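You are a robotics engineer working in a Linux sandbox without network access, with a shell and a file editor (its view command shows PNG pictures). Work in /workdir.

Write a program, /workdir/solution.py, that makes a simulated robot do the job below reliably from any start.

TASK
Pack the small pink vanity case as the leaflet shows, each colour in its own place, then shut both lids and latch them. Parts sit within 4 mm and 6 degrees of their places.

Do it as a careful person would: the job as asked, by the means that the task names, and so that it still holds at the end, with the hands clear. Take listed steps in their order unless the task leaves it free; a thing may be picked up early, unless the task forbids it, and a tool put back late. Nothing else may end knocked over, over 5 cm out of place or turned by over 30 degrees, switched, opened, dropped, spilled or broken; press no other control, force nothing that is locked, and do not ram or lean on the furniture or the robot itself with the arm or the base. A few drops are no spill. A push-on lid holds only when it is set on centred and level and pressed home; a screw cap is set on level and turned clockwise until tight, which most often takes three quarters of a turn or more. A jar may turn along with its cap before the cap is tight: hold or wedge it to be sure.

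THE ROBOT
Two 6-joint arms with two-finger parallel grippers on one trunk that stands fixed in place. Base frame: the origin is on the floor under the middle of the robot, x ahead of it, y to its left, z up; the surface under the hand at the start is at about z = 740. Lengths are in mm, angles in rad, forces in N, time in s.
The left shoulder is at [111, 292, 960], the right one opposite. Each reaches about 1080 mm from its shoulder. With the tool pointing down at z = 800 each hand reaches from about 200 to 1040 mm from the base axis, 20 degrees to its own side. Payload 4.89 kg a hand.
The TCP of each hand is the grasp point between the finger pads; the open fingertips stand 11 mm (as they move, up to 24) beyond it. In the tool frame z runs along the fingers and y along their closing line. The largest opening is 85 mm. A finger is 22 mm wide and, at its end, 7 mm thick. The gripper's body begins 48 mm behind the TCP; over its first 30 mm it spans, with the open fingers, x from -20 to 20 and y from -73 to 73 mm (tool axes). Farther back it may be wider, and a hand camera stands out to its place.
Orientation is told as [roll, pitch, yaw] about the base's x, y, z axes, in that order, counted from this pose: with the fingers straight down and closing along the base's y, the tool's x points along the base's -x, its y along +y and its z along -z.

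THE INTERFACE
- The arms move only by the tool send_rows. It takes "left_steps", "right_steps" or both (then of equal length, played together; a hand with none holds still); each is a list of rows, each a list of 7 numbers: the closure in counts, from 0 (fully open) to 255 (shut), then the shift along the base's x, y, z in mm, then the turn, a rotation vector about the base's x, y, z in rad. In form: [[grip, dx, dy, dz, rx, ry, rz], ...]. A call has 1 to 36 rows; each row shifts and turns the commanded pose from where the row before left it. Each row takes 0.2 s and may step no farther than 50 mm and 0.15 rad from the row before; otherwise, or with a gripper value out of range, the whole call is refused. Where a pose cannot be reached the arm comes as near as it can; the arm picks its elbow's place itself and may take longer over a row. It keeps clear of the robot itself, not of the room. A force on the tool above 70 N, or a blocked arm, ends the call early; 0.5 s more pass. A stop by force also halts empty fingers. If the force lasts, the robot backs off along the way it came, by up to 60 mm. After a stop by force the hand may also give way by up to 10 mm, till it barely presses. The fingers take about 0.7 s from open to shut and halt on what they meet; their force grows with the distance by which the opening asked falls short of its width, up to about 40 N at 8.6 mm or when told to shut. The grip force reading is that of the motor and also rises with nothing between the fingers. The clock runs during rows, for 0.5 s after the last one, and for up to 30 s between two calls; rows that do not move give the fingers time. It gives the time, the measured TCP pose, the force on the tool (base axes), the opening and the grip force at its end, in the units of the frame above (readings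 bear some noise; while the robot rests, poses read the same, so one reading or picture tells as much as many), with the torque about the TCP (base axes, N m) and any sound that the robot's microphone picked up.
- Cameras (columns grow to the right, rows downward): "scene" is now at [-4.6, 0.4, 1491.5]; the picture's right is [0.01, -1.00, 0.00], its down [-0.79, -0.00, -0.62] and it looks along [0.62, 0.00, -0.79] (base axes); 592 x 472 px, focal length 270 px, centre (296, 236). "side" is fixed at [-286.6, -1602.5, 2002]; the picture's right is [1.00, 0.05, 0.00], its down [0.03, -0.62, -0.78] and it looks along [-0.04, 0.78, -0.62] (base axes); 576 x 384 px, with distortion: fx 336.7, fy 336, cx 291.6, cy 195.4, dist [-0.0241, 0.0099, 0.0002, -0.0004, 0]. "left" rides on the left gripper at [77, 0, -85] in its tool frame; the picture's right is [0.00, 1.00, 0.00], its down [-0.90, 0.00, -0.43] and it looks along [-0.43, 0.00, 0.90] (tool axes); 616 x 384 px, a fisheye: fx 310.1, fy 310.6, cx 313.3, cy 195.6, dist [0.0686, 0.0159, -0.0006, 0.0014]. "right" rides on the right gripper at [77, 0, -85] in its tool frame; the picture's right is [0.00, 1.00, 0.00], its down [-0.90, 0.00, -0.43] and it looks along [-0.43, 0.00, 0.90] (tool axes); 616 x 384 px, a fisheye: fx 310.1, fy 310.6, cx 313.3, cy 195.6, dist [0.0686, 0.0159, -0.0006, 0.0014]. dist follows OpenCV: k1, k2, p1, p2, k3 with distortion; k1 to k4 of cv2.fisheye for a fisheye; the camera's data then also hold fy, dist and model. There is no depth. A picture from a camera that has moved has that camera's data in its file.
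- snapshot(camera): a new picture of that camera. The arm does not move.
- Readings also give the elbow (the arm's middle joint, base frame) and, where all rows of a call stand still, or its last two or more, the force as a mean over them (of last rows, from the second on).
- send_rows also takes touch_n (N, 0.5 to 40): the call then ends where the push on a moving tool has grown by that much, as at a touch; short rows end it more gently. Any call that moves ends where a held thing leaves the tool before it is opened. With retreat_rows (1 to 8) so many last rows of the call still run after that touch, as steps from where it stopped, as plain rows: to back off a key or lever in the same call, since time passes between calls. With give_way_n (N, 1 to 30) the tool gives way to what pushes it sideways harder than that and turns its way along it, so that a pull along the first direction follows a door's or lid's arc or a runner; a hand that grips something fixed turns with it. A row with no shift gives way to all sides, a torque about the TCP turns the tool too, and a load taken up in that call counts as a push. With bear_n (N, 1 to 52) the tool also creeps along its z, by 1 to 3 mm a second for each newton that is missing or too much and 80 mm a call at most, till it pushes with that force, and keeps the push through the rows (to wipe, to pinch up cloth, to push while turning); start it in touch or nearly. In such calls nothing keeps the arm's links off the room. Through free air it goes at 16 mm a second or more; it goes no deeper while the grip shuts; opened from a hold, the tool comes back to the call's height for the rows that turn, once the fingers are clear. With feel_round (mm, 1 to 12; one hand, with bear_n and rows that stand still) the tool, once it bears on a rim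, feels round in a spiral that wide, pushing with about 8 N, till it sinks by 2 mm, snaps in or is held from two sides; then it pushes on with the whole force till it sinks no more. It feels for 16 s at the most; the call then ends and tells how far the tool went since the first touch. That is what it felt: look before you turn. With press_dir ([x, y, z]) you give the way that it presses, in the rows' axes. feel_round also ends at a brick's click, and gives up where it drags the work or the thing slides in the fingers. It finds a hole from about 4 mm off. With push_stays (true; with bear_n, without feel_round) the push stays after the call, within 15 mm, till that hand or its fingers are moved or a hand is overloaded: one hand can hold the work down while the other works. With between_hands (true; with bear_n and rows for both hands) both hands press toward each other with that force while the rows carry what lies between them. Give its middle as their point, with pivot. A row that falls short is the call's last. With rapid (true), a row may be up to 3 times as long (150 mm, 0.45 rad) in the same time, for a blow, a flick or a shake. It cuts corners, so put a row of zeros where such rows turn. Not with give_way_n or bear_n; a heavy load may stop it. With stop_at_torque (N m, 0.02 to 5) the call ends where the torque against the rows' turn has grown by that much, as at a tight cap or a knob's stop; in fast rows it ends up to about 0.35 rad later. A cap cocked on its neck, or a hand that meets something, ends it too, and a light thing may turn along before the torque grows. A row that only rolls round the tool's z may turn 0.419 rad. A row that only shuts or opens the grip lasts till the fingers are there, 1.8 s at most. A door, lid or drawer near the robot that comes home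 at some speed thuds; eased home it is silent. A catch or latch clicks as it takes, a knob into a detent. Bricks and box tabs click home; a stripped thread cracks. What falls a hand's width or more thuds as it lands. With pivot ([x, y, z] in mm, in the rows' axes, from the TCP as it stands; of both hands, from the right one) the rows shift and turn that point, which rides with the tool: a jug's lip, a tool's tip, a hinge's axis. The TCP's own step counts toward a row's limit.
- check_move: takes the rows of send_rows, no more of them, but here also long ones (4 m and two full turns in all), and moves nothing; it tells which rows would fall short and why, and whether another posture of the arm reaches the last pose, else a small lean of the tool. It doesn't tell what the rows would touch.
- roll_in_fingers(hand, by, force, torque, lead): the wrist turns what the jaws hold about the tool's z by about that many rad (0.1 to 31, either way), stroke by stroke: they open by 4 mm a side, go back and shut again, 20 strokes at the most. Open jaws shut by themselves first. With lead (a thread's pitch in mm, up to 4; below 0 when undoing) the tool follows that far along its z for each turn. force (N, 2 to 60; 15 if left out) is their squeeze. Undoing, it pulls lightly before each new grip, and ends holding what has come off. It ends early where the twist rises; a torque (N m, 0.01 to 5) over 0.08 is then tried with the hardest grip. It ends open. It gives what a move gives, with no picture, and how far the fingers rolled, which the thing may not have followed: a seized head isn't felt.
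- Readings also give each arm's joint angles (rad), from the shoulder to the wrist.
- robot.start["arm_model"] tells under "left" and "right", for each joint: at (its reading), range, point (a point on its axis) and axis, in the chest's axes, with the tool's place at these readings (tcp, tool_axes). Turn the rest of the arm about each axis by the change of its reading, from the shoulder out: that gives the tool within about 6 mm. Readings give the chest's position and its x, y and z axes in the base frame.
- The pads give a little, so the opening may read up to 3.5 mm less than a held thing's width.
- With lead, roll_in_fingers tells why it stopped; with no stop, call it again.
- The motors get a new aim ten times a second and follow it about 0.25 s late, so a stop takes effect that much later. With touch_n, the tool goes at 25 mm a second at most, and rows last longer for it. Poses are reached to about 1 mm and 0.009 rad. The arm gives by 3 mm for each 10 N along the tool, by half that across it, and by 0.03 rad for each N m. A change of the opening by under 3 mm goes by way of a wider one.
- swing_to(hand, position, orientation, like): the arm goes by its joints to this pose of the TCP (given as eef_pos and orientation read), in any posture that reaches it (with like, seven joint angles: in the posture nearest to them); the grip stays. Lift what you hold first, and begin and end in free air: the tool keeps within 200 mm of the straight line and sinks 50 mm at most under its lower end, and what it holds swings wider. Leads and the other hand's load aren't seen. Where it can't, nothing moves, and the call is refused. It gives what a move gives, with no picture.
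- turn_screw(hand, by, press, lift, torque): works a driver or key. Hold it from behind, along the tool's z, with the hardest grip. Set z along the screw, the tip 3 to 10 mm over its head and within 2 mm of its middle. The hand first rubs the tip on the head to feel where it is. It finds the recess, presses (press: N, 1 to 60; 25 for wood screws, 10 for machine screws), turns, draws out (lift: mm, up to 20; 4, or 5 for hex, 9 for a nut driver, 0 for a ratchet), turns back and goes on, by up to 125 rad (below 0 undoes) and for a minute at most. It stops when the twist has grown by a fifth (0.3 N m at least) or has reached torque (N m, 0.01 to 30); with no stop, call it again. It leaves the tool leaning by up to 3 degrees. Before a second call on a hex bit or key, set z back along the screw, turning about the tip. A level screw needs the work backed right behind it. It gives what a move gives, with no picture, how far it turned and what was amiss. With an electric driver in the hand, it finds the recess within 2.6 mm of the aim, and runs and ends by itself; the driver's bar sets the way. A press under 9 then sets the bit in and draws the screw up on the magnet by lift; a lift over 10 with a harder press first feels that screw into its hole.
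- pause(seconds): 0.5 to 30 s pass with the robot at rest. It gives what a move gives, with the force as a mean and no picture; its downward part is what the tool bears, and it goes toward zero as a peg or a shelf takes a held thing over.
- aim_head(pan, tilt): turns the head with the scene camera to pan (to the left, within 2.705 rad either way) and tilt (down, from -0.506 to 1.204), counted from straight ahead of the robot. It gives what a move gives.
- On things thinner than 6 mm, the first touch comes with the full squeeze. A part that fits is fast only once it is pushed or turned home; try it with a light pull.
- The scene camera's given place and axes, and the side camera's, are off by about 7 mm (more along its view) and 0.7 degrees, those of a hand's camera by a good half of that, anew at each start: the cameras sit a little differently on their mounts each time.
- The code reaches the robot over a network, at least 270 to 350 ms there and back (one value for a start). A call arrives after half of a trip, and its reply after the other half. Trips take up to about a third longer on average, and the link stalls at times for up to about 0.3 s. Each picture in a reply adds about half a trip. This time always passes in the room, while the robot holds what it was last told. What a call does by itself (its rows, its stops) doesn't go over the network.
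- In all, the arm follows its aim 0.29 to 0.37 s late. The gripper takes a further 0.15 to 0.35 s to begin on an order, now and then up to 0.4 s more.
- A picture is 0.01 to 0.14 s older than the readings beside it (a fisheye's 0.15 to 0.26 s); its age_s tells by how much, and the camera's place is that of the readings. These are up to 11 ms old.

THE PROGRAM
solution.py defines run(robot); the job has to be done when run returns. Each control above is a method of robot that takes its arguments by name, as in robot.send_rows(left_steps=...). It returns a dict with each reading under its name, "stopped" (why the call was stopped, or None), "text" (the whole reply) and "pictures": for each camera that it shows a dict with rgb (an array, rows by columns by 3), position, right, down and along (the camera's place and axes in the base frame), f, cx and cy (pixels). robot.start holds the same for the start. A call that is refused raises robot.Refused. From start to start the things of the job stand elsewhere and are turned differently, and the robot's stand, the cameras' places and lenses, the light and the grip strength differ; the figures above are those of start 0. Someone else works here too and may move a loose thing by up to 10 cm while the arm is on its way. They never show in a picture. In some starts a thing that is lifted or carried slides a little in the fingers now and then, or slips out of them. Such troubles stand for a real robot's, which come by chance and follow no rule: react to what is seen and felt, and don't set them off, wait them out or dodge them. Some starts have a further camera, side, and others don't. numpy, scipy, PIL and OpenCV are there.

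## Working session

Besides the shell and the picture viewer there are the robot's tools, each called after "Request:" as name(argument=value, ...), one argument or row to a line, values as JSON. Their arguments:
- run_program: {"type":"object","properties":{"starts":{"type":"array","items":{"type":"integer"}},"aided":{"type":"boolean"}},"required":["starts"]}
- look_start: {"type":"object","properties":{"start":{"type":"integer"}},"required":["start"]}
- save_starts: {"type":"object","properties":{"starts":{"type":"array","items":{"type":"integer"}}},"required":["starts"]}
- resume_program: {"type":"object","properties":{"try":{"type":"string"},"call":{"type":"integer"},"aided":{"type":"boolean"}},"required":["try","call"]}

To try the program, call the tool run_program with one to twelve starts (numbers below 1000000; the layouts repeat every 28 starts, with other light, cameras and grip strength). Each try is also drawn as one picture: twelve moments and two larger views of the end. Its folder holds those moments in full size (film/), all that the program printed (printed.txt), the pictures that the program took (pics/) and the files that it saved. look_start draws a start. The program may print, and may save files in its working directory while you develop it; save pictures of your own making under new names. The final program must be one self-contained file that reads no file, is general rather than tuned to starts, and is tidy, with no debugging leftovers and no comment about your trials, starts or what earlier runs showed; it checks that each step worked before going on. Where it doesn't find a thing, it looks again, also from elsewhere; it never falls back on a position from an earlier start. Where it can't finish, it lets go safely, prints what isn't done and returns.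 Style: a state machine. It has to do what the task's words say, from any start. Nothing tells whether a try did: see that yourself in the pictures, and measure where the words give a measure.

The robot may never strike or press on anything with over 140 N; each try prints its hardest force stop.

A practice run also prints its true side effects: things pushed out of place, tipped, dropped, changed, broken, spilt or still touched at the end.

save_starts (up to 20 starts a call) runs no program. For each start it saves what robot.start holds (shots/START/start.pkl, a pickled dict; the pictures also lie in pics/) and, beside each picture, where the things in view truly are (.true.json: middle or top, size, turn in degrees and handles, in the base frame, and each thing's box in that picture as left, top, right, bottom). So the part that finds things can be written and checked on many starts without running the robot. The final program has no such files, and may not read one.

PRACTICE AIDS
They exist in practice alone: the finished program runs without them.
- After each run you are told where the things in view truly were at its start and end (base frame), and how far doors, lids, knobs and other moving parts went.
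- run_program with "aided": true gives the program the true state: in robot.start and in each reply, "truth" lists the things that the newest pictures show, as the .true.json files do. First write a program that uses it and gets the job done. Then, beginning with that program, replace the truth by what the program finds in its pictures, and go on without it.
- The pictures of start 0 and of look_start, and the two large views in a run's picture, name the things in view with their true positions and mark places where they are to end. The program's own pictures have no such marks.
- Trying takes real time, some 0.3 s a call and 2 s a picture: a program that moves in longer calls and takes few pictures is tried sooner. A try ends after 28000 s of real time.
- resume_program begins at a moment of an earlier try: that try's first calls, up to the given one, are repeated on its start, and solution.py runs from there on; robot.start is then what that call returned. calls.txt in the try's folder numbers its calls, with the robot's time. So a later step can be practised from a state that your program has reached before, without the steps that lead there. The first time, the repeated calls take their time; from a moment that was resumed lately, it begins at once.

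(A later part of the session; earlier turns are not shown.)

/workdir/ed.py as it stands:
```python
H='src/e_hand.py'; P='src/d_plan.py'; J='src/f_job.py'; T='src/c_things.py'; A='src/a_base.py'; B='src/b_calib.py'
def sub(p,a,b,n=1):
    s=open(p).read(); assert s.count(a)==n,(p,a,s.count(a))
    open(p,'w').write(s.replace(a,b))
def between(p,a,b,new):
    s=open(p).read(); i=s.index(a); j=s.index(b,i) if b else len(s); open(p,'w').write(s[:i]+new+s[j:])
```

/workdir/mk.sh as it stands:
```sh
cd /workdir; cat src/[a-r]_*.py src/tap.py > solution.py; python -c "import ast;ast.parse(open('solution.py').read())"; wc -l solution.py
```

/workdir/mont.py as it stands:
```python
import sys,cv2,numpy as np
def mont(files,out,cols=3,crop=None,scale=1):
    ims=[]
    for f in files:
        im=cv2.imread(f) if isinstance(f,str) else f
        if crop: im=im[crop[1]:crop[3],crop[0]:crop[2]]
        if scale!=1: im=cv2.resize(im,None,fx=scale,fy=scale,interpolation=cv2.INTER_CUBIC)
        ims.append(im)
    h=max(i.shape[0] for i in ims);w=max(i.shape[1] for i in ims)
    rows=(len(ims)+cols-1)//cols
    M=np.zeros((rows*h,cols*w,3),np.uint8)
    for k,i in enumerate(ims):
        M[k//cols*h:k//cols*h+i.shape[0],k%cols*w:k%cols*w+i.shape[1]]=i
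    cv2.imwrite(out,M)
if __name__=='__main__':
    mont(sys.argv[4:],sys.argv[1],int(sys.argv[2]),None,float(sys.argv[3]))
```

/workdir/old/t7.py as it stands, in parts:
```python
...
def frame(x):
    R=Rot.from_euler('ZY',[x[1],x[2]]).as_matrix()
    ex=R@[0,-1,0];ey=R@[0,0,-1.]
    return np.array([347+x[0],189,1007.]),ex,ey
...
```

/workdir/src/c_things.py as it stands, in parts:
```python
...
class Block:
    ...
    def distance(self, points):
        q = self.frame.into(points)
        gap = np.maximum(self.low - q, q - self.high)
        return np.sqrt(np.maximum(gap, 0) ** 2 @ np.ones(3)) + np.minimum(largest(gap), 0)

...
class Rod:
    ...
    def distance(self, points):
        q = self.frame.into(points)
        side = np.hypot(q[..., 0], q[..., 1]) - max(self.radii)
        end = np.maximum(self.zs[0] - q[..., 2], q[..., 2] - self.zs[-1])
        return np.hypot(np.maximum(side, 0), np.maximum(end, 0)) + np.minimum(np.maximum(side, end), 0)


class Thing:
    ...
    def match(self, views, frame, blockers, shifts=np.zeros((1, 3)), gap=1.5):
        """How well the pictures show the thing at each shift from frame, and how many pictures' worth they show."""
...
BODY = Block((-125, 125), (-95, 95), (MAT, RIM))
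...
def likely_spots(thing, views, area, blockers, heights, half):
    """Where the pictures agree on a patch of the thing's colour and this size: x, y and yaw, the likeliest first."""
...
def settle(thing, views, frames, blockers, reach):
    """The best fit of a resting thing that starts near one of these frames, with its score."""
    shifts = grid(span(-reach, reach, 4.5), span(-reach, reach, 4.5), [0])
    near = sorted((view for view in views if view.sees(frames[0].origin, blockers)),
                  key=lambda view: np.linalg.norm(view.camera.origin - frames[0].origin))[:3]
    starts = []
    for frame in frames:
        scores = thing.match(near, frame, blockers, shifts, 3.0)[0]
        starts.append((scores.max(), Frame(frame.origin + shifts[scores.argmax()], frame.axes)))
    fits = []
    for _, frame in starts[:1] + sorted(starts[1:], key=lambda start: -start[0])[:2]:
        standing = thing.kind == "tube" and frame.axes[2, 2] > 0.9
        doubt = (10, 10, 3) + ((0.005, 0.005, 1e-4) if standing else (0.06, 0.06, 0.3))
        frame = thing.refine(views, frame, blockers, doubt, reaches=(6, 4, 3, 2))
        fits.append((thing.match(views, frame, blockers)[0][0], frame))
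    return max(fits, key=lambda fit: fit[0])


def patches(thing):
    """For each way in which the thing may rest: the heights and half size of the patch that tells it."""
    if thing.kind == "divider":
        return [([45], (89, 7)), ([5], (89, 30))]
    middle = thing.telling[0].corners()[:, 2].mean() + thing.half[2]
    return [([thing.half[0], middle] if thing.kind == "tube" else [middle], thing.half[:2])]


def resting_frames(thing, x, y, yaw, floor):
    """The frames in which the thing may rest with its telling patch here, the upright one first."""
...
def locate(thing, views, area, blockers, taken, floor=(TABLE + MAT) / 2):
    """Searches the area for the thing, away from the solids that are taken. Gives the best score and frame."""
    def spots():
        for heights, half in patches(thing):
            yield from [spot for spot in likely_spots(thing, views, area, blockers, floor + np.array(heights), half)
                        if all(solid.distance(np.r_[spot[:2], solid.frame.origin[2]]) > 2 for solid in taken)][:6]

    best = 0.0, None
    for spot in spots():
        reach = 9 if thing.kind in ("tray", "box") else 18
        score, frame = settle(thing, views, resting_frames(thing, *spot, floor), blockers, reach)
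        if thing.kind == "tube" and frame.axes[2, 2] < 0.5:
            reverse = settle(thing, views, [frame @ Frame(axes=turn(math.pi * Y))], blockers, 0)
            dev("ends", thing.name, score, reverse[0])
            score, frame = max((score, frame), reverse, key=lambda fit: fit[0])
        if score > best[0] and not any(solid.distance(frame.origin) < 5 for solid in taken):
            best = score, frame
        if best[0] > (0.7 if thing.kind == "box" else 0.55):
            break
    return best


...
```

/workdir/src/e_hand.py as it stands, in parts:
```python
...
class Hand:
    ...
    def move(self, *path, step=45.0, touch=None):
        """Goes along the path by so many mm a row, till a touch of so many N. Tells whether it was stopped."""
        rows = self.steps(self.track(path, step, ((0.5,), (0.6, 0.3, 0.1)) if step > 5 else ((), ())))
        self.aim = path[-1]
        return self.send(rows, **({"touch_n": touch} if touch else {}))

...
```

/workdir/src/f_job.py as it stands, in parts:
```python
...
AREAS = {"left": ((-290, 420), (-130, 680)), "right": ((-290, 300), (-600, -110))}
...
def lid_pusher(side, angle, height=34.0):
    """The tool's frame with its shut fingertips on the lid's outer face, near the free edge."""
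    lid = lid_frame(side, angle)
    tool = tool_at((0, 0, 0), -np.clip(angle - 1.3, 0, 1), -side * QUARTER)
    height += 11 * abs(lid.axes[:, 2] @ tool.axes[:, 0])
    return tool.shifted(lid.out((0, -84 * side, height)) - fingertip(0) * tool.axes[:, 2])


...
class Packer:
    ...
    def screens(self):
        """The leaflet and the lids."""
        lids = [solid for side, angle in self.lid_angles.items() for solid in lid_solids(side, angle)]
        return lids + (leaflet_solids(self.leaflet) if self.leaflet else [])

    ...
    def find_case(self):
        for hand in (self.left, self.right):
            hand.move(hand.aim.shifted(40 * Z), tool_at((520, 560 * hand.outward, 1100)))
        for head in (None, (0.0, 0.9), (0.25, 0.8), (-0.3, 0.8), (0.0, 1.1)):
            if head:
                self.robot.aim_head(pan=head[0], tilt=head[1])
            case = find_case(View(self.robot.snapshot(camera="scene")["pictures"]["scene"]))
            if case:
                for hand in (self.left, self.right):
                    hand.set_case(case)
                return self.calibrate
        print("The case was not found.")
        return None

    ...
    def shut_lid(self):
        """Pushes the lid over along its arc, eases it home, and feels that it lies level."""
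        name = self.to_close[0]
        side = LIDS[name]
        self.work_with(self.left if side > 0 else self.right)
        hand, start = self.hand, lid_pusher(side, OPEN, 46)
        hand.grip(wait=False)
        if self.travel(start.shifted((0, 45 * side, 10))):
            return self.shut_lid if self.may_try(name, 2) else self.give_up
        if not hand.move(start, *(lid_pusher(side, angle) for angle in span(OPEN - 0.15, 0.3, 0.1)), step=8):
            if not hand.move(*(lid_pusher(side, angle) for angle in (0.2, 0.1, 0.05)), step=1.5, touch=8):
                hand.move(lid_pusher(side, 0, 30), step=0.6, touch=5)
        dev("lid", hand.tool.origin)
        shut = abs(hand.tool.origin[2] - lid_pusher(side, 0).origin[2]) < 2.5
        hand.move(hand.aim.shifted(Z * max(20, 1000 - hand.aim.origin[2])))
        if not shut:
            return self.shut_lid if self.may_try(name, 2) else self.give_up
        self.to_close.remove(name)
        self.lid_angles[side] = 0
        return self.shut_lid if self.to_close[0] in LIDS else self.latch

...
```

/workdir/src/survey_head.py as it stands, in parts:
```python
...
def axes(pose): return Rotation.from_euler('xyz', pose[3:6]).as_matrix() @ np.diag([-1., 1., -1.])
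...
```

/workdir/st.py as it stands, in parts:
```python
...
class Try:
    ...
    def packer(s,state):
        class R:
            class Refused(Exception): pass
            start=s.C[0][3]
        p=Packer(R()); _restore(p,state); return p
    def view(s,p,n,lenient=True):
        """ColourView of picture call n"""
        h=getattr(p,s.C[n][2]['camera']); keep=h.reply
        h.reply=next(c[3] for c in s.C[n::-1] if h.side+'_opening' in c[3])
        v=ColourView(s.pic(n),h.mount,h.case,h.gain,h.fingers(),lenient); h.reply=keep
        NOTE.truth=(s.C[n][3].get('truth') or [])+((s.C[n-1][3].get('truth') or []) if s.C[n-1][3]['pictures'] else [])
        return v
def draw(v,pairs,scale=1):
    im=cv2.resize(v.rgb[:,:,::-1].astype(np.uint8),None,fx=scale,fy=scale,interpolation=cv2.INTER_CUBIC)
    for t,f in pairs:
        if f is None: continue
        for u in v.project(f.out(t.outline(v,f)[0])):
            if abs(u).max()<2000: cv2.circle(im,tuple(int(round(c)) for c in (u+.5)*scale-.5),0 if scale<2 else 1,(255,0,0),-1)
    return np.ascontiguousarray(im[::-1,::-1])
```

```bash
cd /workdir; grep -h "found .* divider" runs/026*/dev.txt runs/029*/dev.txt | cut -c1-140 | sed 's/  */ /g'; cat st.py; cat dv.py; cat lg.py
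```

```text
[48 118] found back divider at [ 113.5 -321.7 776.2] ERR [0.5 0.3 0.2] tilt 1.2/2 dyaw -0.1 0.72
[48 118] found front divider at [ 151.2 -321.5 774.8] ERR [ 0.2 0.5 -1.2] tilt 2.8/2 dyaw -0.1 0.74
[48 118] found back divider at [ 113.2 -321.8 777.1] ERR [0.2 0.2 1.1] tilt 1.6/2 dyaw -0.2 0.66
[48 118] found front divider at [ 150.6 -321.6 775.6] ERR [-0.4 0.4 -0.4] tilt 2.8/2 dyaw -0.1 0.73
[62 151] found back divider at [ 117.1 -319.1 768.2] ERR [-0.9 -8.1 -6.8] tilt 12.3/14 dyaw -1.0 0.63
[62 151] found front divider at [ 259.5 -132.1 773. ] ERR [141.5 178.9 -2. ] tilt 0.1/14 dyaw -55.2 0.10
[68 165] found inside front divider at [-101.5 2.2 795.4] ERR [-219.5 313.2 20.4] tilt 4.3/14 dyaw -3.3 0.05
[78 189] found front divider at [ 233.9 -164.8 773.2] ERR [115.9 146.2 -1.8] tilt 0.9/14 dyaw -39.7 0.10
[84 200] found front divider at [ 252.2 -133.7 773.1] ERR [134.2 177.3 -1.9] tilt 0.2/14 dyaw -45.9 0.10
[90 213] found inside front divider at [-101.5 2.3 794.4] ERR [-219.5 313.3 19.4] tilt 4.0/14 dyaw -3.3 0.06
[100 237] found front divider at [ 112.6 -187.4 771.9] ERR [ -5.4 123.6 -3.1] tilt 4.7/14 dyaw 8.6 0.13
[110 263] found front divider at [ -5.5 -106.8 776. ] ERR [-123.5 204.2 1. ] tilt 0.9/14 dyaw 89.2 0.12
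[120 287] found front divider at [ 223.9 -174.3 774.1] ERR [105.9 136.7 -0.9] tilt 4.1/14 dyaw -40.1 0.09
[129 313] found front divider at [ 216.9 -169.2 773.9] ERR [ 98.9 141.8 -1.1] tilt 1.4/14 dyaw -46.9 0.11
[135 326] found inside front divider at [ 27. -97. 794.5] ERR [-91. 214. 19.5] tilt 0.0/14 dyaw 89.0 0.09
[145 350] found front divider at [ 265.3 -125.6 773.1] ERR [147.3 185.4 -1.9] tilt 0.1/14 dyaw -41.8 0.09
[151 361] found front divider at [ 255. -136.7 773. ] ERR [137. 174.3 -2. ] tilt 0.2/14 dyaw -57.6 0.11
[157 374] found inside front divider at [ 30.9 -97. 794.5] ERR [-87.1 214. 19.5] tilt 0.1/14 dyaw 88.9 0.09
[167 398] found front divider at [ 235.8 -161.5 773.7] ERR [117.8 149.5 -1.3] tilt 1.9/14 dyaw -39.8 0.09
[48 127] found back divider at [ 113.8 -321.9 775.8] ERR [ 0.8 0.1 -0.2] tilt 1.6/2 dyaw -0.2 0.60
[48 127] found front divider at [ 151.5 -321.8 774. ] ERR [ 0.5 0.2 -2. ] tilt 2.7/2 dyaw -0.1 0.74
[48 132] found back divider at [ 113.2 -321.7 777. ] ERR [0.2 0.3 1. ] tilt 1.5/2 dyaw -0.3 0.65
[48 132] found front divider at [ 150.7 -321.6 775. ] ERR [-0.3 0.4 -1. ] tilt 2.7/2 dyaw -0.1 0.73
[48 120] found back divider at [ 113.3 -321.8 778. ] ERR [0.3 0.2 2. ] tilt 1.3/2 dyaw -0.3 0.66
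[48 120] found front divider at [ 150.7 -322. 776.4] ERR [-0.3 -0. 0.4] tilt 2.9/2 dyaw -0.2 0.73
[48 122] found back divider at [ 110.6 -322.3 781.6] ERR [-2.4 -0.3 5.6] tilt 2.4/2 dyaw -0.2 0.68
[48 122] found front divider at [ 151.1 -321.7 774.7] ERR [ 0.1 0.3 -1.3] tilt 3.0/2 dyaw -0.2 0.74
[48 119] found back divider at [ 113.3 -321.9 777. ] ERR [0.3 0.1 1. ] tilt 1.3/2 dyaw -0.2 0.72
[48 119] found front divider at [ 150.9 -322. 775. ] ERR [-0.1 0. -1. ] tilt 2.7/2 dyaw -0.1 0.74
[48 118] found back divider at [ 113.5 -322.1 776.8] ERR [ 0.5 -0.1 0.8] tilt 1.2/2 dyaw -0.0 0.62
[48 118] found front divider at [ 151.1 -321.9 775.2] ERR [ 0.1 0.1 -0.8] tilt 2.5/2 dyaw -0.1 0.76
[48 116] found back divider at [ 113.4 -322. 776.4] ERR [0.4 0. 0.4] tilt 1.4/2 dyaw -0.2 0.67
[48 116] found front divider at [ 151.2 -321.8 774.2] ERR [ 0.2 0.2 -1.8] tilt 2.6/2 dyaw -0.2 0.73
[48 125] found back divider at [ 113.4 -322.1 777. ] ERR [ 0.4 -0.1 1. ] tilt 1.4/2 dyaw -0.2 0.70
[48 125] found front divider at [ 151.1 -321.9 774.9] ERR [ 0.1 0.1 -1.1] tilt 2.9/2 dyaw -0.0 0.74
[48 124] found back divider at [ 152.1 -321.5 773.7] ERR [ 1.1 0.5 -2.3] tilt 2.6/2 dyaw 0.0 0.71
[48 124] found front divider at [ 114.2 -322. 776. ] ERR [ 1.2 -0. -0. ] tilt 1.5/2 dyaw -0.1 0.43
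[48 118] found back divider at [ 111.2 -321.8 780.4] ERR [-1.8 0.2 4.4] tilt 1.8/2 dyaw -0.3 0.65
[48 118] found front divider at [ 151. -321.7 775.1] ERR [-0. 0.3 -0.9] tilt 2.4/2 dyaw -0.1 0.74
[48 119] found back divider at [ 150.6 -321.7 774.7] ERR [-0.4 0.3 -1.3] tilt 2.2/2 dyaw -0.3 0.73
[48 119] found front divider at [ 116.4 -322.4 777.4] ERR [ 3.4 -0.4 1.4] tilt 6.9/2 dyaw 1.7 0.44
"""loads states of a try into the present source"""
import glob,sys,pickle,time,numpy as np
from lg import *
from mont import mont
np.set_printoptions(precision=2,suppress=True,linewidth=200)
for f in sorted(glob.glob('/workdir/src/[a-r]_*.py'))+['/workdir/src/tap.py']: exec(compile(open(f).read(),f,'exec'))
class Note:
    truth=None; n=0; lines=[]; verbose=False
    def note(s,t):
        s.lines.append(t)
        if s.verbose: print('    ',t)
_LOG=NOTE=Note(); ERR=_err
class Stop(Exception): pass
class Try:
    def __init__(s,d):
        s.C=calls(d,False); s.S=[]
        with open(d+'/states.pkl','rb') as f:
            while True:
                try: s.S.append(pickle.load(f))
                except Exception: break
    def pic(s,n):
        p=list(s.C[n][3]['pictures'].values())[0]; return dict(p,rgb=cv2.imdecode(p['rgb'],1))
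    def packer(s,state):
        class R:
            class Refused(Exception): pass
            start=s.C[0][3]
        p=Packer(R()); _restore(p,state); return p
    def view(s,p,n,lenient=True):
        """ColourView of picture call n"""
        h=getattr(p,s.C[n][2]['camera']); keep=h.reply
        h.reply=next(c[3] for c in s.C[n::-1] if h.side+'_opening' in c[3])
        v=ColourView(s.pic(n),h.mount,h.case,h.gain,h.fingers(),lenient); h.reply=keep
        NOTE.truth=(s.C[n][3].get('truth') or [])+((s.C[n-1][3].get('truth') or []) if s.C[n-1][3]['pictures'] else [])
        return v
def draw(v,pairs,scale=1):
    im=cv2.resize(v.rgb[:,:,::-1].astype(np.uint8),None,fx=scale,fy=scale,interpolation=cv2.INTER_CUBIC)
    for t,f in pairs:
        if f is None: continue
        for u in v.project(f.out(t.outline(v,f)[0])):
            if abs(u).max()<2000: cv2.circle(im,tuple(int(round(c)) for c in (u+.5)*scale-.5),0 if scale<2 else 1,(255,0,0),-1)
    return np.ascontiguousarray(im[::-1,::-1])
import sys,re
from st import *
for d in sorted(sum((glob.glob('runs/%s*'%r) for r in sys.argv[1:]),[])):
    T=Try(d); L=open(d+'/dev.txt').read().split('\n'); out=''
    cur=None
    for l in L:
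        m=re.match(r'\[(\d+) \d+\] == (\w+) (\w+) divider',l)
        if m:
            if m[2]=='lift': out+='\n   '+m[3][0]+':'
            cur=m[2]; n0=int(m[1])
        elif '] == ' in l: cur=None
        elif cur=='seat' and '] seat' in l:
            n=int(l[1:].split()[0]); s=[x for x in T.S if x[0]==n0 and x[1]=='seat'][0]; p=T.packer(s[2]); h=p.right
            h.reply=T.C[n-1][3]; f=h.tool@p.held; e=np.array([f.out((a,0,-30)) for a in(-89,89)]); e=e[np.argsort(-e[:,1])]
            z=float(l.split('[')[-1].strip(']').split()[2]); M=T.C[n][3]['right_moment']
            out+=' (%+.1f %+.1f y%+.1f r%+.1f|%d)'%(e[0,0]-p.thing.place.origin[0],e[1,0]-p.thing.place.origin[0],e[:,1].mean(),e[0,2]-e[1,2],z)
    c=p.right.case; C=np.round(c.origin/50-[.66,.1,0])*50+[33,5,0]
    print(d[5:],'case err',(c.origin-C)[:2],'yaw*89 %.2f'%(c.yaw*89),out.replace('\n  ',' '))
import pickle,cv2,re,glob,numpy as np
def calls(d,decode=True):
    out=[]
    with open(d+'/log.pkl','rb') as f:
        while True:
            try: n,name,k,r=pickle.load(f)
            except Exception: break
            if decode:
                for p in r['pictures'].values(): p['rgb']=cv2.imdecode(p['rgb'],1)
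            out.append((n,name,k,r))
    return out
def survey(d):
    C=calls(d); S={}
    for l in open(d+'/dev.txt'):
        m=re.match(r'\[(\d+) \d+\] PIC (.*)',l)
        if m:
            r=C[int(m[1])+1][3]; p=list(r['pictures'].values())[0]; p['truth']=r.get('truth'); S[m[2]]=p
    T=[]
    for c in C[::-1]:
        for t in c[3].get('truth') or []:
            if 'tilt' in t and not any(o['name']==t['name'] and np.linalg.norm(np.subtract(o['centre'],t['centre']))<5 for o in T): T.append(t)
    return S,T,C[0][3]
def bgr(p,flip=True): return np.ascontiguousarray(p['rgb'][::-1,::-1,::-1] if flip else p['rgb'][:,:,::-1])
```

```bash
cd /workdir; export OMP_NUM_THREADS=1 OPENBLAS_NUM_THREADS=1; cat > t20.py <<'E'
from st import *
T=Try(sys.argv[1])
s=[x for x in T.S if x[1]=='choose'][0]; p=T.packer(s[2]); p.hand=p.right
ns=[c[0] for c in T.C[:s[0]+1] if c[1]=='snapshot' and c[2]['camera']=='right'][-3:]
views=[T.view(p,n,False) for n in ns]
t=p.things[1]; bl=[BODY]+p.screens(); floor=743
for h,half in patches(t):
    for spot in likely_spots(t,views,AREAS['right'],bl,floor+np.array(h),half)[:4]:
        sc,f=settle(t,views,resting_frames(t,*spot,floor),bl,18)
        sc2,f2=settle(t,views,resting_frames(t,*f.origin[:2],f.yaw,floor)[:1],bl,4.5)
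        print(h,np.array(spot),'%.2f'%sc,ERR(t,p.right,f),'| %.2f'%sc2,ERR(t,p.right,f2))
ims=[draw(v,[(x,x.frame) for x in p.things[:2]]) for v in views]
cv2.imwrite('v/a.png',np.vstack([np.hstack(ims[:2]),np.hstack([ims[2],ims[2]*0])]))
E
timeout 300 python t20.py runs/029_start103;  timeout 300 python t20.py runs/029_start103 >/dev/null
```

```text
[45] [ 110.   -324.      1.61] 0.44 at [ 116.4 -322.4  777.4] ERR [ 3.4 -0.4  1.4] tilt 6.9/2 dyaw 1.7 | 0.37 at [ 113.1 -321.7  776.7] ERR [0.1 0.3 0.7] tilt 1.4/2 dyaw -0.1
[45] [ 150.   -320.      1.54] 0.73 at [ 150.6 -321.7  774.7] ERR [-0.4  0.3 -1.3] tilt 2.2/2 dyaw -0.3 | 0.73 at [ 150.6 -321.6  774.8] ERR [-0.4  0.4 -1.2] tilt 2.2/2 dyaw -0.3
[45] [ -18. -112.    0.] 0.27 at [ -3.5 -92.6 761.9] ERR [-116.5  229.4  -14.1] tilt 51.9/2 dyaw 85.6 | 0.00 at [ -6.7 -94.  773.3] ERR [-119.7  228.    -2.7] tilt 0.4/2 dyaw -88.6
[45] [ 246.   -140.      1.61] 0.03 at [ 232.6 -155.5  772.7] ERR [ 81.6 166.5  -3.3] tilt 16.5/2 dyaw -3.8 | 0.06 at [ 240.8 -147.8  773.5] ERR [ 89.8 174.2  -2.5] tilt 1.8/2 dyaw -6.7
[5] [ 142.   -316.      1.61] 0.73 at [ 150.6 -321.7  774.7] ERR [-0.4  0.3 -1.3] tilt 2.2/2 dyaw -0.3 | 0.73 at [ 150.6 -321.6  774.7] ERR [-0.4  0.4 -1.3] tilt 2.2/2 dyaw -0.3
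[5] [ 182.   -316.      1.54] 0.54 at [ 152.3 -320.8  779.9] ERR [1.3 1.2 3.9] tilt 32.7/2 dyaw -2.1 | 0.73 at [ 150.6 -321.6  774.7] ERR [-0.4  0.4 -1.3] tilt 2.2/2 dyaw -0.3
[5] [  98.   -320.      1.61] 0.37 at [ 116.8 -320.3  765.3] ERR [  3.8   1.7 -10.7] tilt 23.2/2 dyaw -0.0 | 0.37 at [ 113.1 -321.7  776.7] ERR [0.1 0.3 0.7] tilt 1.4/2 dyaw -0.1
[5] [ 202. -376.    0.] 0.15 at [ 198.3 -381.   748. ] ERR [ 47.3 -59.  -28. ] tilt 93.3/2 dyaw 89.4 | 0.03 at [ 200.  -390.   773.4] ERR [ 49.  -68.   -2.6] tilt 1.6/2 dyaw 83.0
```

View /workdir/v/a.png

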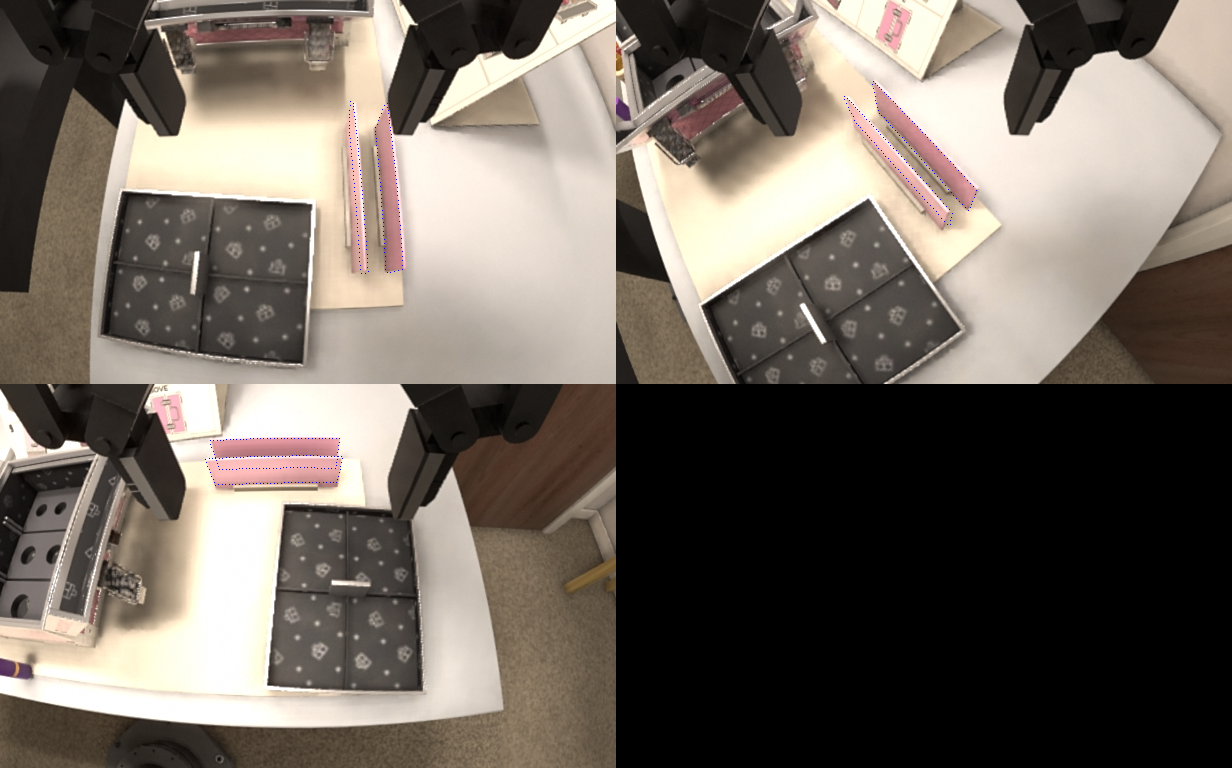

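```bash
cd /workdir; export OMP_NUM_THREADS=1 OPENBLAS_NUM_THREADS=1; cp -r src old/src_v5; cat > /tmp/e.py <<'E'
from ed import *
sub(T,'''        fits.append((thing.match(views, frame, blockers)[0][0], frame))
''','''        odds = 0.75 if thing.kind == "divider" and abs(frame.axes[2, 1]) > 0.08 else 1
        fits.append((odds * thing.match(views, frame, blockers)[0][0], frame))
''')
sub(T,'''    best = 0.0, None
    for spot in spots():''','''    best, apart = (0.0, None), 12 if thing.kind == "divider" else 5
    for spot in spots():''')
sub(T,"solid.distance(frame.origin) < 5 for","solid.distance(frame.origin) < apart for")
sub(J,"hand.move(lid_pusher(side, 0, 30), step=0.6, touch=5)","hand.move(lid_pusher(side, 0, 30), step=0.4, touch=5)")
E
PYTHONPATH=. python /tmp/e.py; timeout 300 python t20.py runs/029_start103; sh mk.sh
```

```text
[45] [ 110.   -324.      1.61] 0.35 at [ 113.3 -321.7  776.6] ERR [0.3 0.3 0.6] tilt 1.5/2 dyaw -0.2 | 0.56 at [ 111.  -321.9  779.8] ERR [-2.   0.1  3.8] tilt 1.9/2 dyaw -0.4
[45] [ 150.   -320.      1.54] 0.73 at [ 150.6 -321.7  774.7] ERR [-0.4  0.3 -1.3] tilt 2.2/2 dyaw -0.3 | 0.73 at [ 150.6 -321.6  774.8] ERR [-0.4  0.4 -1.2] tilt 2.2/2 dyaw -0.3
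[45] [ -18. -112.    0.] 0.20 at [ -3.5 -92.6 761.9] ERR [-116.5  229.4  -14.1] tilt 51.9/2 dyaw 85.6 | 0.00 at [ -6.7 -94.  773.3] ERR [-119.7  228.    -2.7] tilt 0.4/2 dyaw -88.6
[45] [ 246.   -140.      1.61] 0.03 at [ 231.1 -153.6  774.1] ERR [ 80.1 168.4  -1.9] tilt 1.7/2 dyaw -2.1 | 0.06 at [ 237.1 -135.8  773.5] ERR [ 86.1 186.2  -2.5] tilt 3.5/2 dyaw 4.6
[5] [ 142.   -316.      1.61] 0.73 at [ 150.6 -321.7  774.7] ERR [-0.4  0.3 -1.3] tilt 2.2/2 dyaw -0.3 | 0.73 at [ 150.6 -321.6  774.7] ERR [-0.4  0.4 -1.3] tilt 2.2/2 dyaw -0.3
[5] [ 182.   -316.      1.54] 0.53 at [ 153.5 -322.1  772.1] ERR [ 2.5 -0.1 -3.9] tilt 3.5/2 dyaw -3.3 | 0.73 at [ 150.6 -321.7  774.7] ERR [-0.4  0.3 -1.3] tilt 2.2/2 dyaw -0.3
[5] [  98.   -320.      1.61] 0.35 at [ 113.3 -321.7  776.7] ERR [0.3 0.3 0.7] tilt 1.5/2 dyaw -0.2 | 0.37 at [ 113.1 -321.7  776.7] ERR [0.1 0.3 0.7] tilt 1.4/2 dyaw -0.1
[5] [ 202. -376.    0.] 0.11 at [ 198.3 -381.   748. ] ERR [ 47.3 -59.  -28. ] tilt 93.3/2 dyaw 89.4 | 0.03 at [ 200.  -390.   773.4] ERR [ 49.  -68.   -2.6] tilt 1.6/2 dyaw 83.0
1742 solution.py
```

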